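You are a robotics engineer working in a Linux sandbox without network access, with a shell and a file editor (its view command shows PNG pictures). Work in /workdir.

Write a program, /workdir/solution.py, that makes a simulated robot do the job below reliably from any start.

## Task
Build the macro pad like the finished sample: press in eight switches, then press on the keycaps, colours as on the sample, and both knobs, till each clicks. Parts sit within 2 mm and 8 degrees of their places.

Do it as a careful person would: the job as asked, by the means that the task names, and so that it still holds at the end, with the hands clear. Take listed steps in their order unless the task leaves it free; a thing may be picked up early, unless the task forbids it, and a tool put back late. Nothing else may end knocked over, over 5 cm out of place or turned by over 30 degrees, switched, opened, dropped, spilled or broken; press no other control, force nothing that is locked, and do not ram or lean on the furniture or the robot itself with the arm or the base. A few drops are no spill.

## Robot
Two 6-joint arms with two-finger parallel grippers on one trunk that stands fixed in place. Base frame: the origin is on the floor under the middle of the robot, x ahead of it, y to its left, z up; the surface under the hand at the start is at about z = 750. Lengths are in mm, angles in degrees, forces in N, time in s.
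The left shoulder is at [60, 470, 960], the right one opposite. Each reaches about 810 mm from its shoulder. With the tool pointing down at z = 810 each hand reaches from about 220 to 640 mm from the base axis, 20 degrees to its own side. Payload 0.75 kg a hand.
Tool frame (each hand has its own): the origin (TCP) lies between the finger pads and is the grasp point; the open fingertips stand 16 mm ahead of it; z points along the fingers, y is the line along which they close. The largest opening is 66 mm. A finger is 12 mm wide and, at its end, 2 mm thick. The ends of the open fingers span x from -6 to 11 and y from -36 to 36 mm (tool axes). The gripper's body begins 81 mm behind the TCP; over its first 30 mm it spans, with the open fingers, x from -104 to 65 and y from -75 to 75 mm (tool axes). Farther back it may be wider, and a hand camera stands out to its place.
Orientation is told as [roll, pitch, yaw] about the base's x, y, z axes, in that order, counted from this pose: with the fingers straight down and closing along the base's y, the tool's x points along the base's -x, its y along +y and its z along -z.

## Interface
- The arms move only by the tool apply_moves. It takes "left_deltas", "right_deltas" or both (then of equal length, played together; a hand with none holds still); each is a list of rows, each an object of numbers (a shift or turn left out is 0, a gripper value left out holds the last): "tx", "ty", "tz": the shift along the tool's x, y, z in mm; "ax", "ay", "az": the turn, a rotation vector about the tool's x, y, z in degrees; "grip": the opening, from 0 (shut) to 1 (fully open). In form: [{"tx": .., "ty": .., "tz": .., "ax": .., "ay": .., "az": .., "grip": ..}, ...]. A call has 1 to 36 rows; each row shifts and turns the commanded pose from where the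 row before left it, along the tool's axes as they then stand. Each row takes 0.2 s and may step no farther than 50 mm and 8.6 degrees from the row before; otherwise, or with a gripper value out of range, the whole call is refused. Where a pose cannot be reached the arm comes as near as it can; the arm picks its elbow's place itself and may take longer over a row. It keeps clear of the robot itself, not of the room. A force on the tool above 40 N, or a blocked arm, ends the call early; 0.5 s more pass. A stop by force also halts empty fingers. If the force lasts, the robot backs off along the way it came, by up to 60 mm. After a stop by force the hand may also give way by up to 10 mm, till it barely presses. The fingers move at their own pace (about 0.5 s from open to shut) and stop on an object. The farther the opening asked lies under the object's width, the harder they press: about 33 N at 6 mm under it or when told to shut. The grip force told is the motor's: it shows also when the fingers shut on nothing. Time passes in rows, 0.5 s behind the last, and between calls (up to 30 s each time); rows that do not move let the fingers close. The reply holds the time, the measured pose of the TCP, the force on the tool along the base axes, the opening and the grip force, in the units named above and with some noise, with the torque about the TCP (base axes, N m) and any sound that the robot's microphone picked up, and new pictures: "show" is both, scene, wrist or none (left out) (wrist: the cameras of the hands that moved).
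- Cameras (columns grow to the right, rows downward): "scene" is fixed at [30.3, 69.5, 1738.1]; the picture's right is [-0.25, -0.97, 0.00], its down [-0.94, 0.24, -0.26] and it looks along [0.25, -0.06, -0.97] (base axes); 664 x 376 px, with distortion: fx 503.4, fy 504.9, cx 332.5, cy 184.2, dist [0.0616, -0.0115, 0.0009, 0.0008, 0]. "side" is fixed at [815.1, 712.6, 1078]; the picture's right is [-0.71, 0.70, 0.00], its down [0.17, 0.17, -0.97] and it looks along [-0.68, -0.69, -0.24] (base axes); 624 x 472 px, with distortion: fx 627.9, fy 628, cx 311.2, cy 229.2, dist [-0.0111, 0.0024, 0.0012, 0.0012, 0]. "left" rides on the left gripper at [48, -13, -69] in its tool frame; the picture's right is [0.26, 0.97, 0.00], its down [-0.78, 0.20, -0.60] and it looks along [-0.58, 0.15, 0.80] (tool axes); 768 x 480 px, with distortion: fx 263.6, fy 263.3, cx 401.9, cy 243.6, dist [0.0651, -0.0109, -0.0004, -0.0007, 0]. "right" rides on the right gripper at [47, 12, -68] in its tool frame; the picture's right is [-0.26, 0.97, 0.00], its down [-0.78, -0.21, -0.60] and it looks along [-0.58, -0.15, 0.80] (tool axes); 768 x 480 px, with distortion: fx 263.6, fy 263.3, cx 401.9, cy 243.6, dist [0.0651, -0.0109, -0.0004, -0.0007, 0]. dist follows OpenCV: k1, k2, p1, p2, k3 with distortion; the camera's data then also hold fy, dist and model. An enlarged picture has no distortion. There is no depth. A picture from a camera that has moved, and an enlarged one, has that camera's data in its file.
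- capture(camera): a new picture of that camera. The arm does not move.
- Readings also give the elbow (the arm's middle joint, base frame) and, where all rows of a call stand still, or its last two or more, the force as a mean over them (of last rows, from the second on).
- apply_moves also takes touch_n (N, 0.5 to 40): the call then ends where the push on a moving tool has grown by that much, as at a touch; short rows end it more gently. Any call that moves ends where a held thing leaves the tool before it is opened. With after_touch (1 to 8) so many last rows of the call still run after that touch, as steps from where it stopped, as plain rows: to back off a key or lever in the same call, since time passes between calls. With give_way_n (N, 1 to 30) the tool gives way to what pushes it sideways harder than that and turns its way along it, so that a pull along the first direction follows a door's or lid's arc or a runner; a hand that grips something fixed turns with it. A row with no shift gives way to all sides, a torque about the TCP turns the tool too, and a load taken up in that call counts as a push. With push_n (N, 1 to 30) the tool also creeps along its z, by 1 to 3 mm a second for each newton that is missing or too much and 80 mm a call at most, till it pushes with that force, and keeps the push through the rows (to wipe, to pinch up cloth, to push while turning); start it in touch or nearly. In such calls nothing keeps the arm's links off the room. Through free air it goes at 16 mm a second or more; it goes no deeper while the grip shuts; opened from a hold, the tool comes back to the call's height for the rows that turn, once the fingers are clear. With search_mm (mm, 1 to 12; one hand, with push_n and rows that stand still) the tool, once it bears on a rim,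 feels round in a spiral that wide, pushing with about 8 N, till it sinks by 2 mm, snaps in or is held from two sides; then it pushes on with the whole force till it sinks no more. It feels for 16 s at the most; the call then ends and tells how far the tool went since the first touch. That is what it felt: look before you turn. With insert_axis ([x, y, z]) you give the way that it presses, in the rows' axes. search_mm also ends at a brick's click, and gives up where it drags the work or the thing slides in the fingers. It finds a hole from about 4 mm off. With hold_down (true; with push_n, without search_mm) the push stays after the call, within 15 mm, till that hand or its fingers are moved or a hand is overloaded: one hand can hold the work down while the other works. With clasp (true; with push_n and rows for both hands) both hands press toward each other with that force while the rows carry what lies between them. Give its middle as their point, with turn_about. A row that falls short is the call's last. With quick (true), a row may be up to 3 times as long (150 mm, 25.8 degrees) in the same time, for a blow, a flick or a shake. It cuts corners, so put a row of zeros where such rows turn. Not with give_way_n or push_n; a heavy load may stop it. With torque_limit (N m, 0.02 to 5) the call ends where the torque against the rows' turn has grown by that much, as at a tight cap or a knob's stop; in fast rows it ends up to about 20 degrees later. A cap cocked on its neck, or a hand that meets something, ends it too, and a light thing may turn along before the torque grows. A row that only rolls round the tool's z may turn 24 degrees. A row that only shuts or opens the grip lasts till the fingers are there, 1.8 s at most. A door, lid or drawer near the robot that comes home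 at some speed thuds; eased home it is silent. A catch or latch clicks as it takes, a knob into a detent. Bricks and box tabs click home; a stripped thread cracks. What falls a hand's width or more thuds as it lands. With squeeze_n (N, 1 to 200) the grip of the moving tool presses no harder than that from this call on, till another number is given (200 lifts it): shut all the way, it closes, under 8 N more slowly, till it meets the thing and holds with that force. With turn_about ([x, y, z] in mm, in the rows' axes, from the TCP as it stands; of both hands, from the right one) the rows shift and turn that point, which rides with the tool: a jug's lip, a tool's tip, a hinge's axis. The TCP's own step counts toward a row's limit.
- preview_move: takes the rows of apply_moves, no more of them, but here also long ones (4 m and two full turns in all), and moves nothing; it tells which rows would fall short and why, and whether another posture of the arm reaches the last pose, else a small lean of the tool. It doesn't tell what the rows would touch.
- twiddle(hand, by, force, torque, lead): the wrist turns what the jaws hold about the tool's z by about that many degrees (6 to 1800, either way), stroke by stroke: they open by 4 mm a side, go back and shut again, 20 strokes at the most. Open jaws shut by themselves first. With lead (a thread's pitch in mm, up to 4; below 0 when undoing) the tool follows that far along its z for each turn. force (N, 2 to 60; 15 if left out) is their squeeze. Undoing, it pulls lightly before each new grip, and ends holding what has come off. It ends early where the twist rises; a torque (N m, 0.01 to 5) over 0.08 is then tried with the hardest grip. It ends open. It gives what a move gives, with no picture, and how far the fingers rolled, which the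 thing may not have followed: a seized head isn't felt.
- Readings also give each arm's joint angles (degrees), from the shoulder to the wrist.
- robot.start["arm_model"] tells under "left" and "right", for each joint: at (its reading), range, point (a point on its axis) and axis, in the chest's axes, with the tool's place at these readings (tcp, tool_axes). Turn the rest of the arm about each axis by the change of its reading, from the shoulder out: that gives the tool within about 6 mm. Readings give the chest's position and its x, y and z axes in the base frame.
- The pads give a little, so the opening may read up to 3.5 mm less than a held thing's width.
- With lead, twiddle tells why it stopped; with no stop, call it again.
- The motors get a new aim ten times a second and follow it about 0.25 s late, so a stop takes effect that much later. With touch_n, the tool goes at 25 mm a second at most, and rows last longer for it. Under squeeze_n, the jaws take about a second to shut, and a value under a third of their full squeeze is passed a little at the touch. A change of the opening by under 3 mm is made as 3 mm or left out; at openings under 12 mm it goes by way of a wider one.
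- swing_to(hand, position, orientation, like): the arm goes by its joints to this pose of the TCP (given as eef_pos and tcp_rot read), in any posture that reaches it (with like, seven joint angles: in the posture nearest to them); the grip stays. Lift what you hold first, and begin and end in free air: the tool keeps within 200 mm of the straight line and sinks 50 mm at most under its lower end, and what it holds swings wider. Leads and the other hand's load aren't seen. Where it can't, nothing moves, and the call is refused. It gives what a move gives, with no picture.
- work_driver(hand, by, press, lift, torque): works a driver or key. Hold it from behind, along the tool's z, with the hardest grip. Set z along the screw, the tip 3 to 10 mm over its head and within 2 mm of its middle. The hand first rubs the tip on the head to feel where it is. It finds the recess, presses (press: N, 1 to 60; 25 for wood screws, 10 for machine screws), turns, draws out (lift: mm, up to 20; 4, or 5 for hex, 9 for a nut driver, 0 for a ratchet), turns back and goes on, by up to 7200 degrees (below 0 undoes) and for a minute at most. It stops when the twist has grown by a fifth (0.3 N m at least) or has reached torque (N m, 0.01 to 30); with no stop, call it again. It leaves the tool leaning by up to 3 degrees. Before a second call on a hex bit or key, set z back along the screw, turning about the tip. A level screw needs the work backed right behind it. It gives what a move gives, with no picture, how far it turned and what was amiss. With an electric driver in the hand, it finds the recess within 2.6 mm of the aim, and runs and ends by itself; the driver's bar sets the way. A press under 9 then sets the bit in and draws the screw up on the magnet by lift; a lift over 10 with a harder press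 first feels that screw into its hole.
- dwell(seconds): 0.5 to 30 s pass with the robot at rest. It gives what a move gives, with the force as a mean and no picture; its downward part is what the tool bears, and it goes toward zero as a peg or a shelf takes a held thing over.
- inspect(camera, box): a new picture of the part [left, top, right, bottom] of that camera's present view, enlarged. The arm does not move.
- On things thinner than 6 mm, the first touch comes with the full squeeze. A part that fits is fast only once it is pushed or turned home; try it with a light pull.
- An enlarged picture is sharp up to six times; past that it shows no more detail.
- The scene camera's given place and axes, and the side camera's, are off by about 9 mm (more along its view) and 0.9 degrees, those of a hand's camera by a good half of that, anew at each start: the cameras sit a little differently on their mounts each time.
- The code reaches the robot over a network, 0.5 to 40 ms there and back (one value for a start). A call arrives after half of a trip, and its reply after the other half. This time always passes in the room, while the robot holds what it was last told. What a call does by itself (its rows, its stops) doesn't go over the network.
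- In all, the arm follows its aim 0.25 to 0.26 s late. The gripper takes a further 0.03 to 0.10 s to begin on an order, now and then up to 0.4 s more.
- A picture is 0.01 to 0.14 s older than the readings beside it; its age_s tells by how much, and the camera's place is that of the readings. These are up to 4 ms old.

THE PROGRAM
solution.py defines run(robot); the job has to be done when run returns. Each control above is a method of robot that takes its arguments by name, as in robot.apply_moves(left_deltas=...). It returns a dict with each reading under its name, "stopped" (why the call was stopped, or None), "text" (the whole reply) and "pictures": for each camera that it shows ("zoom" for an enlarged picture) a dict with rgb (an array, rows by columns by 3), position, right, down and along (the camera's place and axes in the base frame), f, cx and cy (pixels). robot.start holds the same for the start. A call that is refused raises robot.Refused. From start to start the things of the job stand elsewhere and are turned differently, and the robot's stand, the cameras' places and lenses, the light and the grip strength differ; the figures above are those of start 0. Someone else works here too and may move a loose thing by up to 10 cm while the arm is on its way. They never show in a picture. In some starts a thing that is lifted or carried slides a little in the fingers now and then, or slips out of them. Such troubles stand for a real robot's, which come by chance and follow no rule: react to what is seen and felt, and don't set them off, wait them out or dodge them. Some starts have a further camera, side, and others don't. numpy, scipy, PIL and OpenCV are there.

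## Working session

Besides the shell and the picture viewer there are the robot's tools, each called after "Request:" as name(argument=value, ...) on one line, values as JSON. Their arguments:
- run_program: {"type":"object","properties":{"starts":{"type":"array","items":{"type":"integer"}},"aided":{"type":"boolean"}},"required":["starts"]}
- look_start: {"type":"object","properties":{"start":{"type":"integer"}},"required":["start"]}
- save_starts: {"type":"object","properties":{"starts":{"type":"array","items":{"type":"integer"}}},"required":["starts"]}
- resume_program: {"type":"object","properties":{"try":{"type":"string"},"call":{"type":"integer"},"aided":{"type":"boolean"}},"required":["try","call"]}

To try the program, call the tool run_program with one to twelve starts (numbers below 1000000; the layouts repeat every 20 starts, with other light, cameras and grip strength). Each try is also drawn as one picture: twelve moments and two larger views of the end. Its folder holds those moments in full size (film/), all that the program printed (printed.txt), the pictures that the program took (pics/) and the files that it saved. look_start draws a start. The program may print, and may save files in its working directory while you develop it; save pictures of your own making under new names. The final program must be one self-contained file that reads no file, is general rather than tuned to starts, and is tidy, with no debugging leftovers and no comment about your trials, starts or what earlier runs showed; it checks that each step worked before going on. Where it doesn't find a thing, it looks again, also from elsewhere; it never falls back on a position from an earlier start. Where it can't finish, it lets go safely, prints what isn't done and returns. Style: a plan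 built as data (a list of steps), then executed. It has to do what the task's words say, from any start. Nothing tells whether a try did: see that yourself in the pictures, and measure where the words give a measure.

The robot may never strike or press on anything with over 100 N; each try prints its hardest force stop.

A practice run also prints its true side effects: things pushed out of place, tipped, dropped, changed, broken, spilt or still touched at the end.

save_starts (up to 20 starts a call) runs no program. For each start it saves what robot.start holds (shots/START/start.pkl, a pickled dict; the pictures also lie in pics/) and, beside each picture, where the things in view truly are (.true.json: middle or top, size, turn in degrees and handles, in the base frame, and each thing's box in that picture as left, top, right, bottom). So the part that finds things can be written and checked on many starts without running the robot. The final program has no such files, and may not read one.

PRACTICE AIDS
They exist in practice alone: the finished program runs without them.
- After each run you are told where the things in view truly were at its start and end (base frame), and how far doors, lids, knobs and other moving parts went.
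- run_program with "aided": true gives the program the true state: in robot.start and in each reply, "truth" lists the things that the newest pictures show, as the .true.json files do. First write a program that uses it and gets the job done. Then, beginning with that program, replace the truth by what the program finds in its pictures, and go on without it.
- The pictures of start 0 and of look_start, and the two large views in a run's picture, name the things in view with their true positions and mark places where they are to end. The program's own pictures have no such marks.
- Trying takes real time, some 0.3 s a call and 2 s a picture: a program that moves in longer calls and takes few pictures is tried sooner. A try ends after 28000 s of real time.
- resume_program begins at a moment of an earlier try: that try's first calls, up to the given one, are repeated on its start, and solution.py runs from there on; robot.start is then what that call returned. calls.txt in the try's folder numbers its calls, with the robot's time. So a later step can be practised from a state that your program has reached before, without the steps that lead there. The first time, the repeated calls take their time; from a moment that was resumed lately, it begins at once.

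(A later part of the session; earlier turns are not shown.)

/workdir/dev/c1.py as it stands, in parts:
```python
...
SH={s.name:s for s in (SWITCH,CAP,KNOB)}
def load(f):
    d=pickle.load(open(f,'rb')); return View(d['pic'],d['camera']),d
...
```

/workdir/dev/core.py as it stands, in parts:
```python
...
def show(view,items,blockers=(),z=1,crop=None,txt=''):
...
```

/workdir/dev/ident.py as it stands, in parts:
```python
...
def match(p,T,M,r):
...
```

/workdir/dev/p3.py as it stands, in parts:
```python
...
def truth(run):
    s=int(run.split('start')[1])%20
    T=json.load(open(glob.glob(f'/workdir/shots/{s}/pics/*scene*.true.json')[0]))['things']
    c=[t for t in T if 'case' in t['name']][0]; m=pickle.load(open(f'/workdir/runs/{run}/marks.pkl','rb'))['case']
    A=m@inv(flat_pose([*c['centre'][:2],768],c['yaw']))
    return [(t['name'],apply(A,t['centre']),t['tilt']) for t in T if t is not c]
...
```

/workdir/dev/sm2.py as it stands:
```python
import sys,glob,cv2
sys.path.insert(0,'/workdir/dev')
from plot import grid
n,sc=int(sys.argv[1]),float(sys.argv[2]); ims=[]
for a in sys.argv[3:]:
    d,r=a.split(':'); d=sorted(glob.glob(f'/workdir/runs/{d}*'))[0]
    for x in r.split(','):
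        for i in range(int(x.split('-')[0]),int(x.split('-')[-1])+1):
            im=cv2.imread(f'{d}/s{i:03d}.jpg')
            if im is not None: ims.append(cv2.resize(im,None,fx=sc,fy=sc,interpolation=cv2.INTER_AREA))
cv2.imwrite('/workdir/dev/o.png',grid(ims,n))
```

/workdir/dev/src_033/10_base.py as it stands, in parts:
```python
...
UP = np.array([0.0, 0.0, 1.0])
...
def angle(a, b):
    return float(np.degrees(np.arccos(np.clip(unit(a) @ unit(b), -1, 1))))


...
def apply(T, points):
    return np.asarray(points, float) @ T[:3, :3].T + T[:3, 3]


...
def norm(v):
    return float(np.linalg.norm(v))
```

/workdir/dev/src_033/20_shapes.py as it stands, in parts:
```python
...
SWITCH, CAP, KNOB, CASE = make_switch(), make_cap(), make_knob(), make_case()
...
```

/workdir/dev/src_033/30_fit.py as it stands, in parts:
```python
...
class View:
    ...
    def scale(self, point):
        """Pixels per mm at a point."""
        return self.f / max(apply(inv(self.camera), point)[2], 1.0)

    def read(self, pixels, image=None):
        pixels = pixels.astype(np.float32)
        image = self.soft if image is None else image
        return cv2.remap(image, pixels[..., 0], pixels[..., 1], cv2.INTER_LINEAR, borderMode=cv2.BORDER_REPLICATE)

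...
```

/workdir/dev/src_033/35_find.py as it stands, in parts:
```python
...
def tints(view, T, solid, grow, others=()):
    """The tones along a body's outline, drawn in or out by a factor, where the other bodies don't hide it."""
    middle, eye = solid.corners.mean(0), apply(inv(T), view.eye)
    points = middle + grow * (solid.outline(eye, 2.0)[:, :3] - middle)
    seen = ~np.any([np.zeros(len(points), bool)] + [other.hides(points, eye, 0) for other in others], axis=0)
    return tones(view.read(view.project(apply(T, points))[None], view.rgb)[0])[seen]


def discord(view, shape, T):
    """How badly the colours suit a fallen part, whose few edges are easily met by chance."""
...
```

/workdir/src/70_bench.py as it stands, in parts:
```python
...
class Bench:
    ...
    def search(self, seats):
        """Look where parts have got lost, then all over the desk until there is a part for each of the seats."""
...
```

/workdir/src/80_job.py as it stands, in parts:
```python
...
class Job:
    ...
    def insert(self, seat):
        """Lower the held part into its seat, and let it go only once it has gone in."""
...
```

```bash
cd /workdir; python3 dev/sm2.py 3 0.6 034_start0:202,255,635,686,736,783,933,934,1271; cat dev/c1.py; cat dev/core.py | head -30
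```

```text
import sys; sys.path.insert(0,'dev')
from core import *
import re
SH={s.name:s for s in (SWITCH,CAP,KNOB)}
def load(f):
    d=pickle.load(open(f,'rb')); return View(d['pic'],d['camera']),d
if __name__=='__main__':
    out=[]
    # dropped parts: identify afresh
    for f in sorted(glob.glob('runs/025*/s*.pkl')+glob.glob('runs/024*/s*.pkl')+glob.glob('runs/027*/s*.pkl')):
        v,d=load(f)
        m=re.search(r'(\w+) (far|near) \[(.*)\]',d['txt'])
        if m: out.append((f,d['txt']))
    print(len(out),out[:5])
import glob,sys,pickle,time
sys.path.insert(0,'/workdir/dev')
for f in sorted(glob.glob('/workdir/src/[0-8]*.py')): exec(compile(open(f).read(),f,'exec'),globals())
from plot import grid,panel
np.set_printoptions(suppress=True,linewidth=200,precision=2)
def cam_of(p):
    u,_,vt=np.linalg.svd(np.array([p['right'],p['down'],p['along']]).T); return pose(p['position'],u@vt)
def show(view,items,blockers=(),z=1,crop=None,txt=''):
    im=cv2.resize(view.rgb[...,::-1],None,fx=z,fy=z,interpolation=cv2.INTER_AREA if z<1 else cv2.INTER_CUBIC).copy()
    for k,(shape,T) in enumerate(items):
        rows=shape.samples(T,view.eye); P=apply(T,rows[:,:3]); P=P[~view.covered(P,[b for b in blockers if b[1] is not T])]
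        for u in (view.project(P)+.5)*z-.5:
            if abs(u).max()<5000: cv2.circle(im,(int(u[0]*16),int(u[1]*16)),13,[(0,255,0),(255,0,255),(255,255,0)][k%3],-1,cv2.LINE_AA,4)
    if crop:
        c=(view.project(apply(items[0][1],items[0][0].centre))*z).astype(int); c=np.clip(c,crop,np.maximum(crop,np.array(im.shape[1::-1])-crop)); im=im[c[1]-crop:c[1]+crop,c[0]-crop:c[0]+crop].copy()
    cv2.putText(im,txt,(3,14),0,.45,(0,0,0),3);cv2.putText(im,txt,(3,14),0,.45,(255,255,0))
    return im
```

View /workdir/dev/o.png

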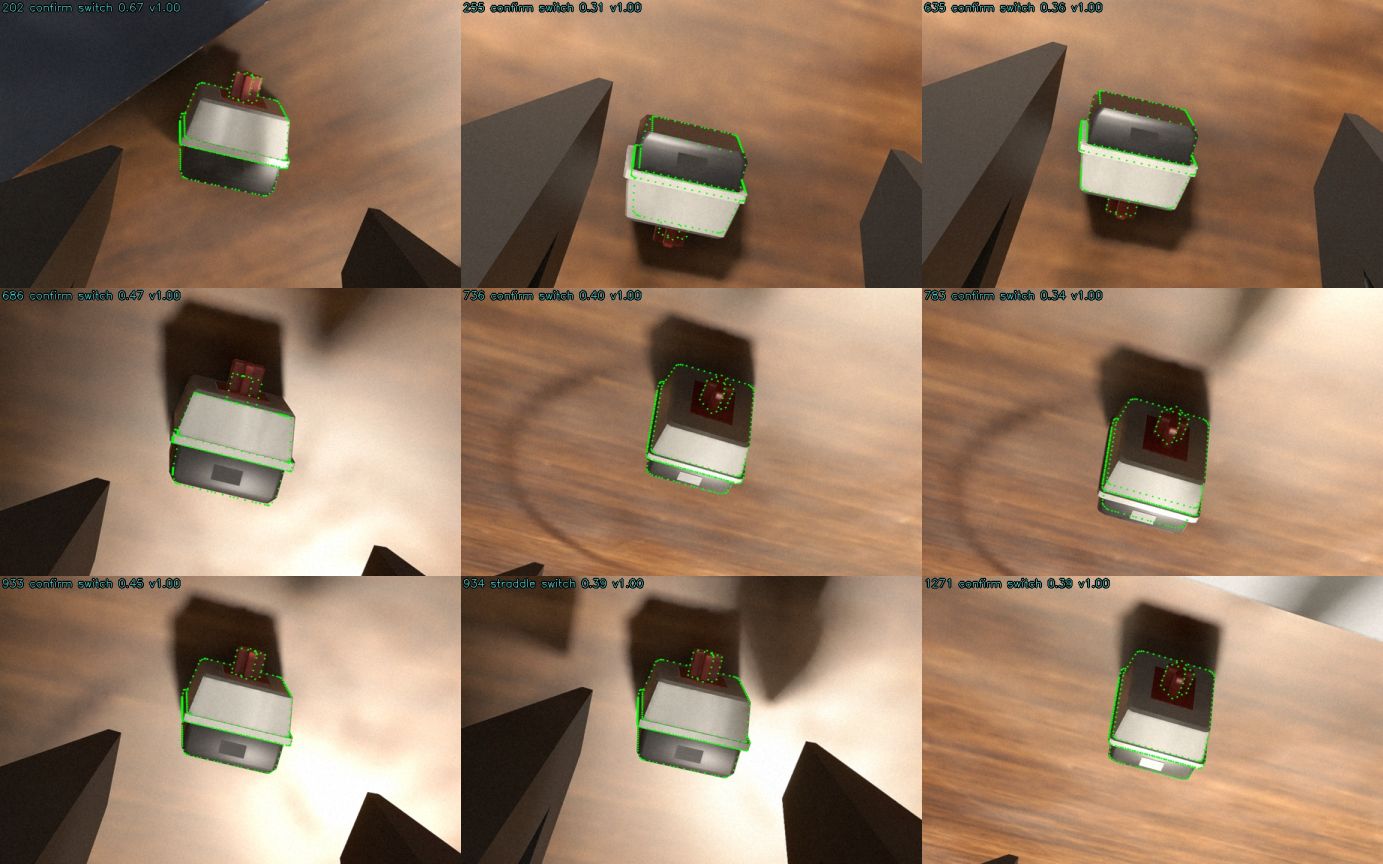

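```bash
cd /workdir; nproc; free -g | head -2; cat > dev/d1.py <<'E'
# dataset of id snaps and close views with labels
import sys; sys.path.insert(0,'dev')
from c1 import *
def arr(s): return np.array([float(x) for x in s.split()])
data=[]
for run in sorted(glob.glob('runs/034_*')):
    lines=open(run+'/log.txt').read().split('\n'); t=0; ids=[]; truth=[]
    for l in lines:
        m=re.search(r' t ([\d.]+)',l)
        if m: t=float(m[1])
        m=re.match(r'  snap (\d+) id (\w+) ([-\d.]+) v([\d.]+) \[(.*?)\] t(\d+) at \[(.*?)\] fl ([\d.]+)',l)
        if m: ids.append(dict(f=f'{run}/s{int(m[1]):03d}.pkl',n=m[2],sc=float(m[3]),pos=arr(m[5]),tilt=int(m[6]),at=arr(m[7]),fl=float(m[8]),t=t,kind='id',run=run))
        m=re.match(r'  snap (\d+) (confirm|straddle) (\w+) ([-\d.]+) v([\d.]+) \[(.*?)\] yaw (-?\d+) tilt (\d+)',l)
        if m and int(m[8])>42:
            f=f'{run}/s{int(m[1]):03d}.pkl'; v,d=load(f); T=d['items'][0][1]
            data.append(dict(f=f,n=m[3],sc=float(m[4]),T=T,t=t,kind=m[2],run=run))
            truth.append((m[3],apply(T,SH[m[3]].centre),t,T))
    if run.endswith('t7'): truth.append(('switch',np.array([387,87,775.]),3500,None))
    for d in ids:
        c=[x for x in truth if norm((x[1]-d['at'])[:2])<14 and x[2]>d['t']]
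        d['true']=c[0] if c else None
    data+=ids
pickle.dump(data,open('dev/fall.pkl','wb'))
print(len(data),sum(d['kind']!='id' for d in data),sum(d['kind']=='id' and d['true'] is not None for d in data))
for d in data:
    if d['kind']=='id' and d['true'] is not None: print(d['f'],d['t'],d['n'],d['sc'],d['pos'],d['tilt'],'fl',d['fl'],'|',d['true'][0],d['true'][1].round(),d['true'][2],(d['at']-d['true'][1]).round())
E
python3 dev/d1.py | head -150
```

```text
2
               total        used        free      shared  buff/cache   available
Mem:               3           0           3           0           0           3
3879 73 72
runs/034_start0/s129.pkl 574.4 switch 0.43 [488.  90. 761.] 103 fl 750.0 | switch [484.  95. 757.] 708.1 [0. 1. 2.]
runs/034_start0/s147.pkl 577.4 switch 0.58 [488.  90. 761.] 103 fl 750.0 | switch [484.  95. 757.] 708.1 [0. 1. 2.]
runs/034_start0/s207.pkl 746.3 switch 0.39 [459. 241. 757.] 103 fl 750.0 | switch [453. 240. 748.] 830.0 [-1.  3. 11.]
runs/034_start0/s213.pkl 748.1 switch 0.44 [459. 241. 761.] 103 fl 750.0 | switch [453. 240. 748.] 830.0 [-1.  4. 11.]
runs/034_start0/s226.pkl 753.8 switch 0.47 [460. 241. 760.] 103 fl 750.0 | switch [453. 240. 748.] 830.0 [-3.  2. 11.]
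runs/034_start0/s240.pkl 780.0 switch 0.54 [462. 242. 752.] 107 fl 750.0 | switch [453. 240. 748.] 830.0 [-1.  1. 11.]
runs/034_start0/s259.pkl 841.1 switch 0.34 [460. 242. 757.] 103 fl 750.0 | switch [452. 241. 755.] 1646.5 [-0.  2.  4.]
runs/034_start0/s265.pkl 844.5 switch 0.47 [459. 241. 761.] 103 fl 750.0 | switch [452. 241. 755.] 1646.5 [-0.  2.  4.]
runs/034_start0/s276.pkl 852.8 switch 0.4 [456. 240. 756.] 80 fl 750.0 | switch [452. 241. 755.] 1646.5 [-3. -0.  4.]
runs/034_start0/s289.pkl 870.0 switch 0.5 [462. 242. 753.] 107 fl 750.0 | switch [452. 241. 755.] 1646.5 [ 1. -1.  4.]
runs/034_start0/s325.pkl 958.4 cap 0.45 [449. 242. 751.] 22 fl 750.0 | switch [452. 241. 755.] 1646.5 [-0.  1.  4.]
runs/034_start0/s367.pkl 1019.0 switch 0.43 [459. 241. 761.] 103 fl 750.0 | switch [452. 241. 755.] 1646.5 [1. 2. 4.]
runs/034_start0/s443.pkl 1187.7 switch 0.46 [459. 242. 758.] 102 fl 750.0 | switch [452. 241. 755.] 1646.5 [-0.  4.  4.]
runs/034_start0/s479.pkl 1264.0 switch 0.48 [459. 242. 762.] 103 fl 750.0 | switch [452. 241. 755.] 1646.5 [1. 1. 4.]
runs/034_start0/s502.pkl 1325.4 switch 0.46 [459. 241. 759.] 98 fl 750.0 | switch [452. 241. 755.] 1646.5 [ 1. -0.  4.]
runs/034_start0/s560.pkl 1446.5 switch 0.5 [459. 242. 759.] 102 fl 750.0 | switch [452. 241. 755.] 1646.5 [-7. -3.  4.]
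runs/034_start0/s620.pkl 1571.4 switch 0.51 [460. 242. 762.] 103 fl 750.0 | switch [452. 241. 755.] 1646.5 [-4. -2.  4.]
runs/034_start0/s629.pkl 1597.8 switch 0.68 [460. 241. 758.] 103 fl 750.0 | switch [452. 241. 755.] 1646.5 [-1. -1.  4.]
runs/034_start0/s639.pkl 1657.6 switch 0.37 [460. 242. 756.] 103 fl 750.0 | switch [455. 242. 753.] 1741.9 [-3.  0.  6.]
runs/034_start0/s645.pkl 1661.2 switch 0.46 [459. 241. 761.] 103 fl 750.0 | switch [455. 242. 753.] 1741.9 [-3.  1.  6.]
runs/034_start0/s656.pkl 1667.9 switch 0.51 [460. 241. 761.] 103 fl 750.0 | switch [455. 242. 753.] 1741.9 [-5. -1.  6.]
runs/034_start0/s671.pkl 1686.0 switch 0.53 [463. 243. 748.] 107 fl 750.0 | switch [455. 242. 753.] 1741.9 [-3. -2.  6.]
runs/034_start0/s691.pkl 1760.2 switch 0.41 [484. 225. 757.] 103 fl 750.0 | switch [477. 225. 757.] 1849.7 [-0.  1.  2.]
runs/034_start0/s697.pkl 1762.2 switch 0.54 [483. 224. 760.] 103 fl 750.0 | switch [477. 225. 757.] 1849.7 [-1.  1.  2.]
runs/034_start0/s741.pkl 1857.9 switch 0.41 [484. 225. 757.] 103 fl 750.0 | switch [480. 226. 754.] 1939.5 [-2.  0.  5.]
runs/034_start0/s747.pkl 1861.4 switch 0.45 [483. 224. 762.] 103 fl 750.0 | switch [480. 226. 754.] 1939.5 [-3.  0.  5.]
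runs/034_start0/s759.pkl 1870.4 switch 0.47 [484. 224. 760.] 103 fl 750.0 | switch [480. 226. 754.] 1939.5 [-5. -1.  5.]
runs/034_start0/s768.pkl 1886.1 switch 0.55 [487. 226. 750.] 107 fl 750.0 | switch [480. 226. 754.] 1939.5 [-2. -2.  5.]
runs/034_start0/s788.pkl 1947.5 switch 0.37 [484. 224. 758.] 103 fl 750.0 | switch [480. 226. 754.] 2035.5 [-3.  0.  5.]
runs/034_start0/s794.pkl 1950.8 switch 0.49 [483. 224. 761.] 103 fl 750.0 | switch [480. 226. 754.] 2035.5 [-3.  1.  5.]
runs/034_start0/s808.pkl 1965.2 switch 0.48 [484. 224. 760.] 103 fl 750.0 | switch [480. 226. 754.] 2035.5 [-5. -2.  5.]
runs/034_start0/s819.pkl 1982.4 switch 0.55 [487. 225. 752.] 107 fl 750.0 | switch [480. 226. 754.] 2035.5 [-3. -1.  5.]
runs/034_start0/s840.pkl 2043.6 switch 0.36 [484. 225. 757.] 103 fl 750.0 | switch [480. 226. 754.] 2120.5 [-3.  0.  5.]
runs/034_start0/s846.pkl 2047.0 switch 0.52 [483. 224. 760.] 103 fl 750.0 | switch [480. 226. 754.] 2120.5 [-4.  1.  5.]
runs/034_start0/s859.pkl 2060.5 switch 0.5 [484. 224. 760.] 103 fl 750.0 | switch [480. 226. 754.] 2120.5 [-5. -1.  5.]
runs/034_start0/s869.pkl 2074.1 switch 0.53 [487. 226. 750.] 107 fl 750.0 | switch [480. 226. 754.] 2120.5 [-3. -1.  5.]
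runs/034_start0/s889.pkl 2128.6 switch 0.38 [484. 224. 758.] 103 fl 750.0 | switch [477. 225. 756.] 2204.2 [0. 1. 3.]
runs/034_start0/s895.pkl 2132.1 switch 0.5 [483. 224. 760.] 103 fl 750.0 | switch [477. 225. 756.] 2204.2 [0. 1. 3.]
runs/034_start0/s908.pkl 2145.9 switch 0.54 [484. 224. 760.] 103 fl 750.0 | switch [477. 225. 756.] 2204.2 [-2. -0.  3.]
runs/034_start0/s937.pkl 2221.1 switch 0.35 [461. 327. 756.] 103 fl 750.0 | switch [454. 328. 756.] 2987.0 [ 0. -0.  3.]
runs/034_start0/s940.pkl 2222.8 switch 0.41 [460. 327. 760.] 103 fl 750.0 | switch [454. 328. 756.] 2987.0 [-2. -0.  3.]
runs/034_start0/s949.pkl 2229.3 switch 0.46 [461. 327. 760.] 103 fl 750.0 | switch [454. 328. 756.] 2987.0 [-4. -1.  3.]
runs/034_start0/s958.pkl 2246.7 switch 0.49 [463. 328. 753.] 107 fl 750.0 | switch [454. 328. 756.] 2987.0 [-1. -2.  3.]
runs/034_start0/s984.pkl 2314.5 cap 0.43 [448. 326. 761.] 26 fl 750.0 | switch [454. 328. 756.] 2987.0 [-2.  1.  3.]
runs/034_start0/s999.pkl 2348.6 switch 0.44 [460. 326. 761.] 103 fl 750.0 | switch [454. 328. 756.] 2987.0 [-1.  2.  3.]
runs/034_start0/s1119.pkl 2623.2 switch 0.35 [460. 328. 761.] 103 fl 750.0 | switch [454. 328. 756.] 2987.0 [ 1. -1.  3.]
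runs/034_start0/s1133.pkl 2642.4 switch 0.4 [461. 327. 760.] 103 fl 750.0 | switch [454. 328. 756.] 2987.0 [ 0. -1.  3.]
runs/034_start0/s1265.pkl 2932.6 switch 0.52 [461. 327. 761.] 103 fl 750.0 | switch [454. 328. 756.] 2987.0 [-5. -1.  3.]
runs/034_start13/s101.pkl 425.1 switch 0.49 [389. 419. 758.] 103 fl 750.0 | switch [384. 414. 757.] 562.0 [-0.  1.  2.]
runs/034_start13/s104.pkl 429.1 switch 0.51 [389. 422. 752.] 106 fl 750.0 | switch [384. 414. 757.] 562.0 [-0.  0.  2.]
runs/034_start13/s109.pkl 435.1 switch 0.57 [389. 419. 760.] 103 fl 750.0 | switch [384. 414. 757.] 562.0 [-3.  0.  2.]
runs/034_start13/s158.pkl 656.5 switch 0.68 [474. 167. 760.] 103 fl 750.0 | switch [482. 169. 757.] 755.9 [2. 0. 2.]
runs/034_start13/s204.pkl 774.2 switch 0.58 [425. 168. 760.] 103 fl 750.0 | switch [433. 168. 757.] 901.3 [2. 1. 2.]
runs/034_start13/s267.pkl 920.6 switch 0.6 [475. 172. 761.] 103 fl 750.0 | switch [482. 172. 757.] 1011.3 [2. 2. 2.]
runs/034_start13/s322.pkl 1029.4 switch 0.68 [341. 288. 760.] 103 fl 750.0 | switch [348. 288. 757.] 1057.0 [2. 0. 2.]
runs/034_start2/s041.pkl 187.1 switch 0.5 [227. 202. 757.] 102 fl 750.0 | switch [235. 202. 755.] 884.3 [-2.  2.  4.]
runs/034_start2/s085.pkl 267.6 switch 0.66 [228. 203. 760.] 103 fl 750.0 | switch [235. 202. 755.] 884.3 [1. 2. 4.]
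runs/034_start2/s139.pkl 361.0 switch 0.12 [431.  70. 769.] 6 fl 768.0 | switch [424.  74. 774.] 995.8 [12. -4.  3.]
runs/034_start2/s140.pkl 361.0 switch 0.11 [429.  71. 776.] 2 fl 778.0 | switch [424.  74. 774.] 995.8 [12. -4.  3.]
runs/034_start2/s229.pkl 778.4 switch 0.7 [413. 444. 760.] 103 fl 750.0 | switch [412. 450. 757.] 1095.1 [1. 4. 2.]
runs/034_start2/s285.pkl 938.4 switch 0.64 [427.  82. 779.] 102 fl 768.0 | switch [424.  74. 774.] 995.8 [ 2. -1.  3.]
runs/034_start2/s286.pkl 938.4 switch 0.64 [427.  82. 779.] 102 fl 778.0 | switch [424.  74. 774.] 995.8 [ 2. -1.  3.]
runs/034_start2/s306.pkl 1104.8 switch 0.6 [413. 444. 760.] 103 fl 750.0 | switch [412. 450. 756.] 1117.8 [0. 3. 3.]
runs/034_start2/s368.pkl 1402.0 cap 0.74 [317.  83. 762.] 180 fl 750.0 | cap [317.  84. 755.] 1489.0 [-2.  0.  4.]
runs/034_start2/s381.pkl 1510.8 cap 0.62 [260. 112. 761.] 101 fl 750.0 | cap [256. 109. 757.] 1524.1 [0. 0. 2.]
runs/034_start2/s386.pkl 1549.4 cap 0.61 [262. 172. 761.] 100 fl 750.0 | cap [268. 173. 758.] 1556.5 [ 0. -1.  1.]
runs/034_start2/s429.pkl 1816.8 knob 0.78 [303. 249. 766.] 180 fl 750.0 | knob [303. 248. 758.] 1888.5 [-1.  1.  1.]
runs/034_start2/s445.pkl 1921.5 knob 0.8 [269. 222. 759.] 86 fl 750.0 | knob [262. 217. 758.] 1936.3 [2. 3. 1.]
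runs/034_start2/s450.pkl 1959.4 knob 0.61 [249. 297. 762.] 85 fl 750.0 | knob [257. 297. 758.] 1967.9 [ 1. -0.  1.]
runs/034_start2/s460.pkl 2014.5 knob 0.72 [499. 119. 759.] 86 fl 750.0 | knob [492. 117. 759.] 2028.5 [ 0. -3.  0.]
runs/034_start7/s138.pkl 542.0 switch 0.69 [243.  54. 760.] 103 fl 750.0 | switch [250.  52. 756.] 719.7 [2. 1. 3.]
runs/034_start7/s157.pkl 549.2 switch 0.68 [407. 162. 766.] 98 fl 750.0 | switch [409. 169. 765.] 868.0 [-3.  3. -6.]
```

```bash
cd /workdir; cat > dev/d2.py <<'E'
import sys; sys.path.insert(0,'dev')
from c1 import *
data=pickle.load(open('dev/fall.pkl','rb'))
def feats(view,T):
    base, flange, top = SWITCH.solids[:3]
    black, white = tints(view, T, base, 0.7, [flange, top]), tints(view, T, top, 0.75, [base, flange])
    b=np.percentile(black[:,2],[15,50]) if len(black)>5 else [np.nan]*2
    w=np.percentile(white[:,2],[75,90]) if len(white)>5 else [np.nan]*2
    wc=norm(np.median(white[:, :2], axis=0)) if len(white)>5 else np.nan
    wb=norm(np.median(white[white[:,2]>=np.percentile(white[:,2],70), :2], axis=0)) if len(white)>5 else np.nan
    bc=norm(np.median(black[:, :2], axis=0)) if len(black)>5 else np.nan
    return np.r_[b,bc,w,wc,wb]
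if __name__=='__main__':
  P=[];N=[]
  for d in data:
    if d['n']!='switch': continue
    if d['kind']=='id' and d['tilt']<42: continue
    true=d['kind']!='id' or d['true'] is not None
    if not true and d['sc']<0.3: continue
    v,x=load(d['f']); T=x['items'][0][1]; p=min(.2,discord(v,SWITCH,T))
    (P if true else N).append((d['f'],d['kind'],d['sc'],p,feats(v,T),angle(T[:3,2],UP),T))
  for r in P[::2]: print(r[0][8:],r[1],'sc %.2f p %.2f raw %.2f'%(r[2],r[3],r[2]+r[3]),r[4])
  print(len(N))
  N.sort(key=lambda r:-(r[2]+r[3]))
  N=[r for r in N if r[5]<150]
  ims=[]
  for i,r in enumerate(N[:60]):
    print(i,r[0][8:],'sc %.2f p %.2f raw %.2f'%(r[2],r[3],r[2]+r[3]),r[4],int(r[5]))
    v,x=load(r[0]); T=r[6]
    im=show(v,[(SWITCH,T)],z=3.5/v.scale(T[:3,3]),crop=70,txt=f'{i} {r[2]:.2f} p{r[3]:.2f}'); ims.append(cv2.resize(im,(140,140)))
  cv2.imwrite('dev/o.png',np.vstack([np.hstack(ims[i:i+10]) for i in range(0,len(ims),10)]))
E
python3 dev/d2.py
```

```text
_start0/s202.pkl confirm sc 0.67 p 0.00 raw 0.67 [1.34 1.38 0.09 1.81 1.92 0.08 0.06]
_start0/s204.pkl straddle sc 0.59 p 0.02 raw 0.61 [1.24 1.28 0.13 1.73 1.76 0.09 0.08]
_start0/s255.pkl confirm sc 0.31 p 0.14 raw 0.45 [1.54 1.59 0.29 1.9  1.9  0.06 0.06]
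_start0/s686.pkl confirm sc 0.47 p 0.16 raw 0.63 [1.58 1.61 0.07 1.87 1.87 0.06 0.06]
_start0/s688.pkl straddle sc 0.42 p 0.20 raw 0.62 [1.63 1.7  0.07 1.93 1.94 0.06 0.05]
_start0/s783.pkl confirm sc 0.34 p 0.20 raw 0.54 [1.92 1.95 0.02 1.88 1.91 0.19 0.06]
_start0/s884.pkl confirm sc 0.33 p 0.20 raw 0.53 [1.92 1.94 0.03 1.87 1.91 0.2  0.06]
_start0/s934.pkl straddle sc 0.39 p 0.20 raw 0.59 [1.58 1.66 0.06 1.85 1.86 0.08 0.05]
_start0/s1271.pkl confirm sc 0.39 p 0.20 raw 0.59 [1.76 1.84 0.06 1.9  1.93 0.12 0.06]
_start0/s147.pkl id sc 0.58 p 0.06 raw 0.64 [1.48 1.51 0.37 1.95 1.95 0.06 0.04]
_start0/s213.pkl id sc 0.44 p 0.20 raw 0.64 [1.53 1.65 0.24 1.91 1.92 0.06 0.06]
_start0/s240.pkl id sc 0.54 p 0.19 raw 0.73 [1.59 1.64 0.07 1.91 1.91 0.06 0.06]
_start0/s265.pkl id sc 0.47 p 0.18 raw 0.65 [1.56 1.63 0.26 1.91 1.92 0.06 0.06]
_start0/s289.pkl id sc 0.50 p 0.20 raw 0.70 [1.56 1.66 0.06 1.93 1.93 0.06 0.06]
_start0/s443.pkl id sc 0.46 p 0.20 raw 0.66 [1.38 1.68 0.07 1.95 1.96 0.07 0.04]
_start0/s502.pkl id sc 0.46 p 0.18 raw 0.64 [1.52 1.63 0.06 1.93 1.93 0.06 0.06]
_start0/s620.pkl id sc 0.51 p 0.04 raw 0.55 [1.44 1.49 0.23 1.95 1.95 0.05 0.05]
_start0/s639.pkl id sc 0.37 p 0.20 raw 0.57 [1.55 1.66 0.09 1.92 1.93 0.06 0.06]
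_start0/s656.pkl id sc 0.51 p 0.04 raw 0.55 [1.47 1.49 0.23 1.91 1.92 0.06 0.06]
_start0/s691.pkl id sc 0.41 p 0.15 raw 0.56 [1.56 1.6  0.1  1.93 1.93 0.06 0.06]
_start0/s741.pkl id sc 0.41 p 0.17 raw 0.58 [1.56 1.62 0.08 1.93 1.94 0.06 0.05]
_start0/s759.pkl id sc 0.47 p 0.10 raw 0.57 [1.53 1.55 0.27 1.95 1.95 0.06 0.05]
_start0/s788.pkl id sc 0.37 p 0.17 raw 0.54 [1.55 1.62 0.09 1.94 1.94 0.06 0.06]
_start0/s808.pkl id sc 0.48 p 0.09 raw 0.57 [1.53 1.54 0.26 1.96 1.96 0.05 0.05]
_start0/s840.pkl id sc 0.36 p 0.20 raw 0.56 [1.61 1.65 0.09 1.96 1.96 0.03 0.03]
_start0/s859.pkl id sc 0.50 p 0.07 raw 0.57 [1.5  1.52 0.25 1.93 1.94 0.06 0.06]
_start0/s889.pkl id sc 0.38 p 0.15 raw 0.53 [1.54 1.6  0.09 1.92 1.93 0.06 0.06]
_start0/s908.pkl id sc 0.54 p 0.05 raw 0.59 [1.48 1.5  0.26 1.91 1.91 0.06 0.06]
_start0/s940.pkl id sc 0.41 p 0.19 raw 0.60 [1.59 1.64 0.26 1.94 1.94 0.05 0.05]
_start0/s958.pkl id sc 0.49 p 0.20 raw 0.69 [1.58 1.66 0.07 1.94 1.94 0.05 0.04]
_start0/s1119.pkl id sc 0.35 p 0.20 raw 0.55 [1.66 1.72 0.06 1.96 1.96 0.03 0.03]
_start0/s1265.pkl id sc 0.52 p 0.00 raw 0.52 [1.35 1.38 0.29 1.83 1.84 0.07 0.07]
_start13/s134.pkl straddle sc 0.38 p 0.05 raw 0.43 [1.43 1.5  0.28 1.76 1.78 0.07 0.07]
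_start13/s136.pkl straddle sc 0.38 p 0.09 raw 0.47 [1.53 1.54 0.18 1.78 1.79 0.07 0.07]
_start13/s201.pkl straddle sc 0.64 p 0.00 raw 0.64 [1.23 1.24 0.22 1.78 1.78 0.1  0.09]
_start13/s263.pkl confirm sc 0.64 p 0.00 raw 0.64 [1.2  1.22 0.2  1.9  1.9  0.07 0.08]
_start13/s265.pkl straddle sc 0.67 p 0.00 raw 0.67 [1.17 1.19 0.18 1.83 1.83 0.07 0.07]
_start13/s319.pkl straddle sc 0.64 p 0.00 raw 0.64 [1.18 1.19 0.22 1.81 1.82 0.07 0.07]
_start13/s333.pkl confirm sc 0.49 p 0.00 raw 0.49 [1.33 1.4  0.12 1.75 1.75 0.11 0.11]
_start13/s335.pkl straddle sc 0.53 p 0.01 raw 0.54 [1.35 1.46 0.09 1.76 1.77 0.08 0.08]
_start13/s101.pkl id sc 0.49 p 0.20 raw 0.69 [1.49 1.65 0.06 1.86 1.86 0.07 0.07]
_start13/s109.pkl id sc 0.57 p 0.03 raw 0.60 [1.47 1.48 0.34 1.88 1.88 0.07 0.07]
_start13/s204.pkl id sc 0.58 p 0.00 raw 0.58 [1.25 1.28 0.25 1.91 1.91 0.07 0.08]
_start13/s322.pkl id sc 0.68 p 0.00 raw 0.68 [1.25 1.26 0.32 1.88 1.88 0.08 0.08]
_start2/s250.pkl straddle sc 0.44 p 0.04 raw 0.48 [1.4  1.49 0.   1.79 1.8  0.03 0.03]
_start2/s288.pkl confirm sc 0.53 p 0.01 raw 0.54 [1.45 1.46 0.03 1.84 1.85 0.06 0.05]
_start2/s290.pkl straddle sc 0.51 p 0.05 raw 0.56 [1.47 1.5  0.01 1.85 1.85 0.05 0.05]
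_start2/s307.pkl confirm sc 0.45 p 0.12 raw 0.57 [1.38 1.57 0.05 1.81 1.82 0.05 0.04]
_start2/s309.pkl straddle sc 0.40 p 0.12 raw 0.52 [1.49 1.57 0.02 1.85 1.85 0.03 0.03]
_start2/s041.pkl id sc 0.50 p 0.09 raw 0.59 [1.32 1.54 0.   1.93 1.94 0.01 0.01]
_start2/s229.pkl id sc 0.70 p 0.00 raw 0.70 [1.36 1.38 0.28 1.91 1.92 0.01 0.01]
_start2/s286.pkl id sc 0.64 p 0.00 raw 0.64 [1.37 1.42 0.06 1.89 1.89 0.03 0.03]
_start7/s184.pkl confirm sc 0.49 p 0.06 raw 0.55 [1.45 1.51 0.1  1.85 1.86 0.04 0.04]
_start7/s186.pkl straddle sc 0.47 p 0.06 raw 0.53 [1.42 1.5  0.03 1.73 1.74 0.03 0.03]
_start7/s256.pkl straddle sc 0.48 p 0.09 raw 0.57 [1.35 1.38 0.04 1.66 1.71 0.08 0.05]
_start7/s138.pkl id sc 0.69 p 0.00 raw 0.69 [1.39 1.44 0.28 1.94 1.94 0.02 0.02]
279
0 _start7/s407.pkl sc 0.69 p 0.08 raw 0.77 [1.32 1.34 0.14 1.67 1.69 0.17 0.41] 94
1 _start7/s802.pkl sc 0.73 p 0.00 raw 0.73 [1.31 1.32 0.17  nan  nan  nan  nan] 147
2 _start0/s572.pkl sc 0.49 p 0.20 raw 0.69 [1.42 1.67 0.14  nan  nan  nan  nan] 146
3 _start0/s1303.pkl sc 0.49 p 0.20 raw 0.69 [1.56 1.65 0.06 1.93 1.93 0.05 0.05] 107
4 _start0/s1474.pkl sc 0.48 p 0.20 raw 0.68 [1.58 1.69 0.06 1.95 1.95 0.04 0.04] 102
5 _start0/s1355.pkl sc 0.50 p 0.16 raw 0.66 [1.52 1.61 0.14 1.9  1.91 0.07 0.06] 102
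6 _start7/s1079.pkl sc 0.45 p 0.20 raw 0.65 [1.52 1.81 0.03 1.64 1.65 0.05 0.05] 140
7 _start0/s1279.pkl sc 0.43 p 0.19 raw 0.62 [1.58 1.64 0.29 1.93 1.94 0.06 0.05] 102
8 _start7/s105.pkl sc 0.44 p 0.17 raw 0.61 [1.27 1.62 0.19 1.76 1.77 0.15 0.15] 120
9 _start2/s179.pkl sc 0.44 p 0.17 raw 0.61 [1.24 1.62 0.24  nan  nan  nan  nan] 144
10 _start0/s1438.pkl sc 0.40 p 0.20 raw 0.60 [1.68 1.69 0.07  nan  nan  nan  nan] 138
11 _start13/s1119.pkl sc 0.40 p 0.20 raw 0.60 [1.45 1.92 0.13  nan  nan  nan  nan] 149
12 _start13/s1133.pkl sc 0.60 p 0.00 raw 0.60 [1.33 1.38 0.49 1.83 1.84 0.16 0.15] 104
13 _start7/s795.pkl sc 0.50 p 0.08 raw 0.58 [1.38 1.39 0.23 1.72 1.74 0.23 0.37] 108
14 _start0/s1275.pkl sc 0.38 p 0.20 raw 0.58 [1.63 1.67 0.09 1.92 1.93 0.05 0.04] 102
15 _start0/s1488.pkl sc 0.38 p 0.20 raw 0.58 [1.65 1.7  0.09 1.93 1.94 0.06 0.06] 102
16 _start2/s045.pkl sc 0.37 p 0.20 raw 0.57 [1.29 1.65 0.14 1.82 1.82 0.15 0.15] 107
17 _start7/s067.pkl sc 0.36 p 0.20 raw 0.56 [1.82 1.84 0.02 1.87 1.87 0.01 0.02] 86
18 _start0/s1027.pkl sc 0.47 p 0.08 raw 0.55 [1.39 1.4  0.15 1.69 1.7  0.2  0.36] 76
19 _start0/s139.pkl sc 0.35 p 0.20 raw 0.55 [1.31 1.69 0.11 1.63 1.66 0.15 0.17] 99
20 _start0/s398.pkl sc 0.35 p 0.20 raw 0.55 [1.53 1.54 0.46 1.61 1.62 0.38 0.3 ] 80
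21 _start0/s1038.pkl sc 0.35 p 0.20 raw 0.55 [1.51 1.52 0.46 1.59 1.6  0.39 0.35] 80
22 _start13/s435.pkl sc 0.35 p 0.20 raw 0.55 [1.56 1.58 0.39 1.53 1.54 0.44 0.45] 101
23 _start0/s1291.pkl sc 0.48 p 0.06 raw 0.54 [1.49 1.51 0.25 1.93 1.93 0.06 0.06] 103
24 _start0/s1392.pkl sc 0.34 p 0.20 raw 0.54 [1.51 1.55 0.45 1.61 1.65 0.35 0.27] 80
25 _start13/s432.pkl sc 0.34 p 0.20 raw 0.54 [1.62 1.64 0.38 1.68 1.69 0.27 0.38] 107
26 _start2/s171.pkl sc 0.34 p 0.20 raw 0.54 [1.83 1.84 0.03 1.87 1.87 0.03 0.03] 93
27 _start7/s1103.pkl sc 0.46 p 0.08 raw 0.54 [1.35 1.46 0.18 1.68 1.7  0.02 0.02] 80
28 _start2/s057.pkl sc 0.44 p 0.10 raw 0.54 [1.23 1.52 0.21 1.72 1.73 0.17 0.17] 144
29 _start7/s1367.pkl sc 0.42 p 0.11 raw 0.53 [1.52 1.56 0.24 1.84 1.85 0.07 0.07] 75
30 _start7/s060.pkl sc 0.36 p 0.17 raw 0.53 [1.32 1.44 0.22 1.58 1.58 0.15 0.15] 147
31 _start2/s058.pkl sc 0.39 p 0.14 raw 0.53 [1.41 1.59 0.11 1.88 1.88 0.15 0.15] 143
32 _start0/s1219.pkl sc 0.33 p 0.20 raw 0.53 [1.43 1.68 0.11 1.85 1.86 0.1  0.1 ] 118
33 _start13/s739.pkl sc 0.33 p 0.20 raw 0.53 [1.62 1.64 0.38 1.68 1.69 0.27 0.37] 108
34 _start7/s948.pkl sc 0.40 p 0.12 raw 0.52 [1.54 1.57 0.24 1.87 1.88 0.08 0.08] 80
35 _start7/s642.pkl sc 0.45 p 0.07 raw 0.52 [1.27 1.41 0.1  1.68 1.73 0.08 0.02] 76
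36 _start0/s1114.pkl sc 0.43 p 0.09 raw 0.52 [1.49 1.54 0.49 1.93 1.93 0.04 0.04] 79
37 _start0/s1160.pkl sc 0.32 p 0.20 raw 0.52 [1.65 1.7  0.17 1.7  1.71 0.36 0.4 ] 81
38 _start13/s742.pkl sc 0.32 p 0.20 raw 0.52 [1.54 1.57 0.35 1.53 1.54 0.44 0.44] 101
39 _start13/s1101.pkl sc 0.32 p 0.20 raw 0.52 [1.58 1.6  0.38 1.65 1.66 0.27 0.36] 108
40 _start7/s401.pkl sc 0.32 p 0.20 raw 0.52 [1.44 1.45 0.41 1.52 1.56 0.3  0.24] 80
41 _start7/s1348.pkl sc 0.32 p 0.20 raw 0.52 [1.78 1.79 0.12 1.8  1.85 0.48 0.56] 81
42 _start0/s389.pkl sc 0.34 p 0.18 raw 0.52 [1.56 1.63 0.38  nan  nan  nan  nan] 144
43 _start13/s820.pkl sc 0.49 p 0.02 raw 0.51 [1.38 1.44 0.13 1.73 1.8  0.04 0.08] 102
44 _start2/s163.pkl sc 0.42 p 0.09 raw 0.51 [1.39 1.54 0.24  nan  nan  nan  nan] 141
45 _start0/s1413.pkl sc 0.31 p 0.20 raw 0.51 [1.66 1.78 0.14 1.7  1.7  0.4  0.4 ] 105
46 _start0/s1439.pkl sc 0.31 p 0.20 raw 0.51 [1.87 1.88 0.03 1.91 1.91 0.03 0.03] 82
47 _start13/s449.pkl sc 0.31 p 0.20 raw 0.51 [1.55 1.58 0.28 1.73 1.73 0.38 0.37] 106
48 _start13/s756.pkl sc 0.31 p 0.20 raw 0.51 [1.52 1.54 0.28 1.69 1.69 0.38 0.37] 106
49 _start7/s538.pkl sc 0.43 p 0.08 raw 0.51 [1.49 1.53 0.24 1.83 1.84 0.07 0.07] 82
50 _start7/s406.pkl sc 0.47 p 0.04 raw 0.51 [1.29 1.38 0.15 1.71 1.73 0.15 0.31] 96
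51 _start7/s1330.pkl sc 0.36 p 0.15 raw 0.51 [1.31 1.38 0.08 1.7  1.75 0.27 0.2 ] 97
52 _start0/s1167.pkl sc 0.49 p 0.01 raw 0.50 [1.33 1.38 0.25 1.74 1.74 0.14 0.12] 139
53 _start0/s528.pkl sc 0.47 p 0.03 raw 0.50 [1.31 1.36 0.25 1.72 1.73 0.14 0.13] 138
54 _start0/s546.pkl sc 0.30 p 0.20 raw 0.50 [1.53 1.67 0.35 1.74 1.74 0.11 0.11] 83
55 _start0/s1184.pkl sc 0.30 p 0.20 raw 0.50 [1.53 1.66 0.35 1.74 1.74 0.1  0.11] 82
56 _start0/s1389.pkl sc 0.30 p 0.20 raw 0.50 [1.66 1.77 0.16 1.67 1.68 0.41 0.41] 104
57 _start13/s433.pkl sc 0.30 p 0.20 raw 0.50 [1.63 1.72 0.19 1.72 1.72 0.39 0.37] 109
58 _start7/s663.pkl sc 0.48 p 0.02 raw 0.50 [1.29 1.34 0.13 1.76 1.8  0.19 0.17] 138
59 _start2/s044.pkl sc 0.49 p 0.00 raw 0.49 [1.22 1.43 0.12 1.82 1.83 0.15 0.15] 70
```

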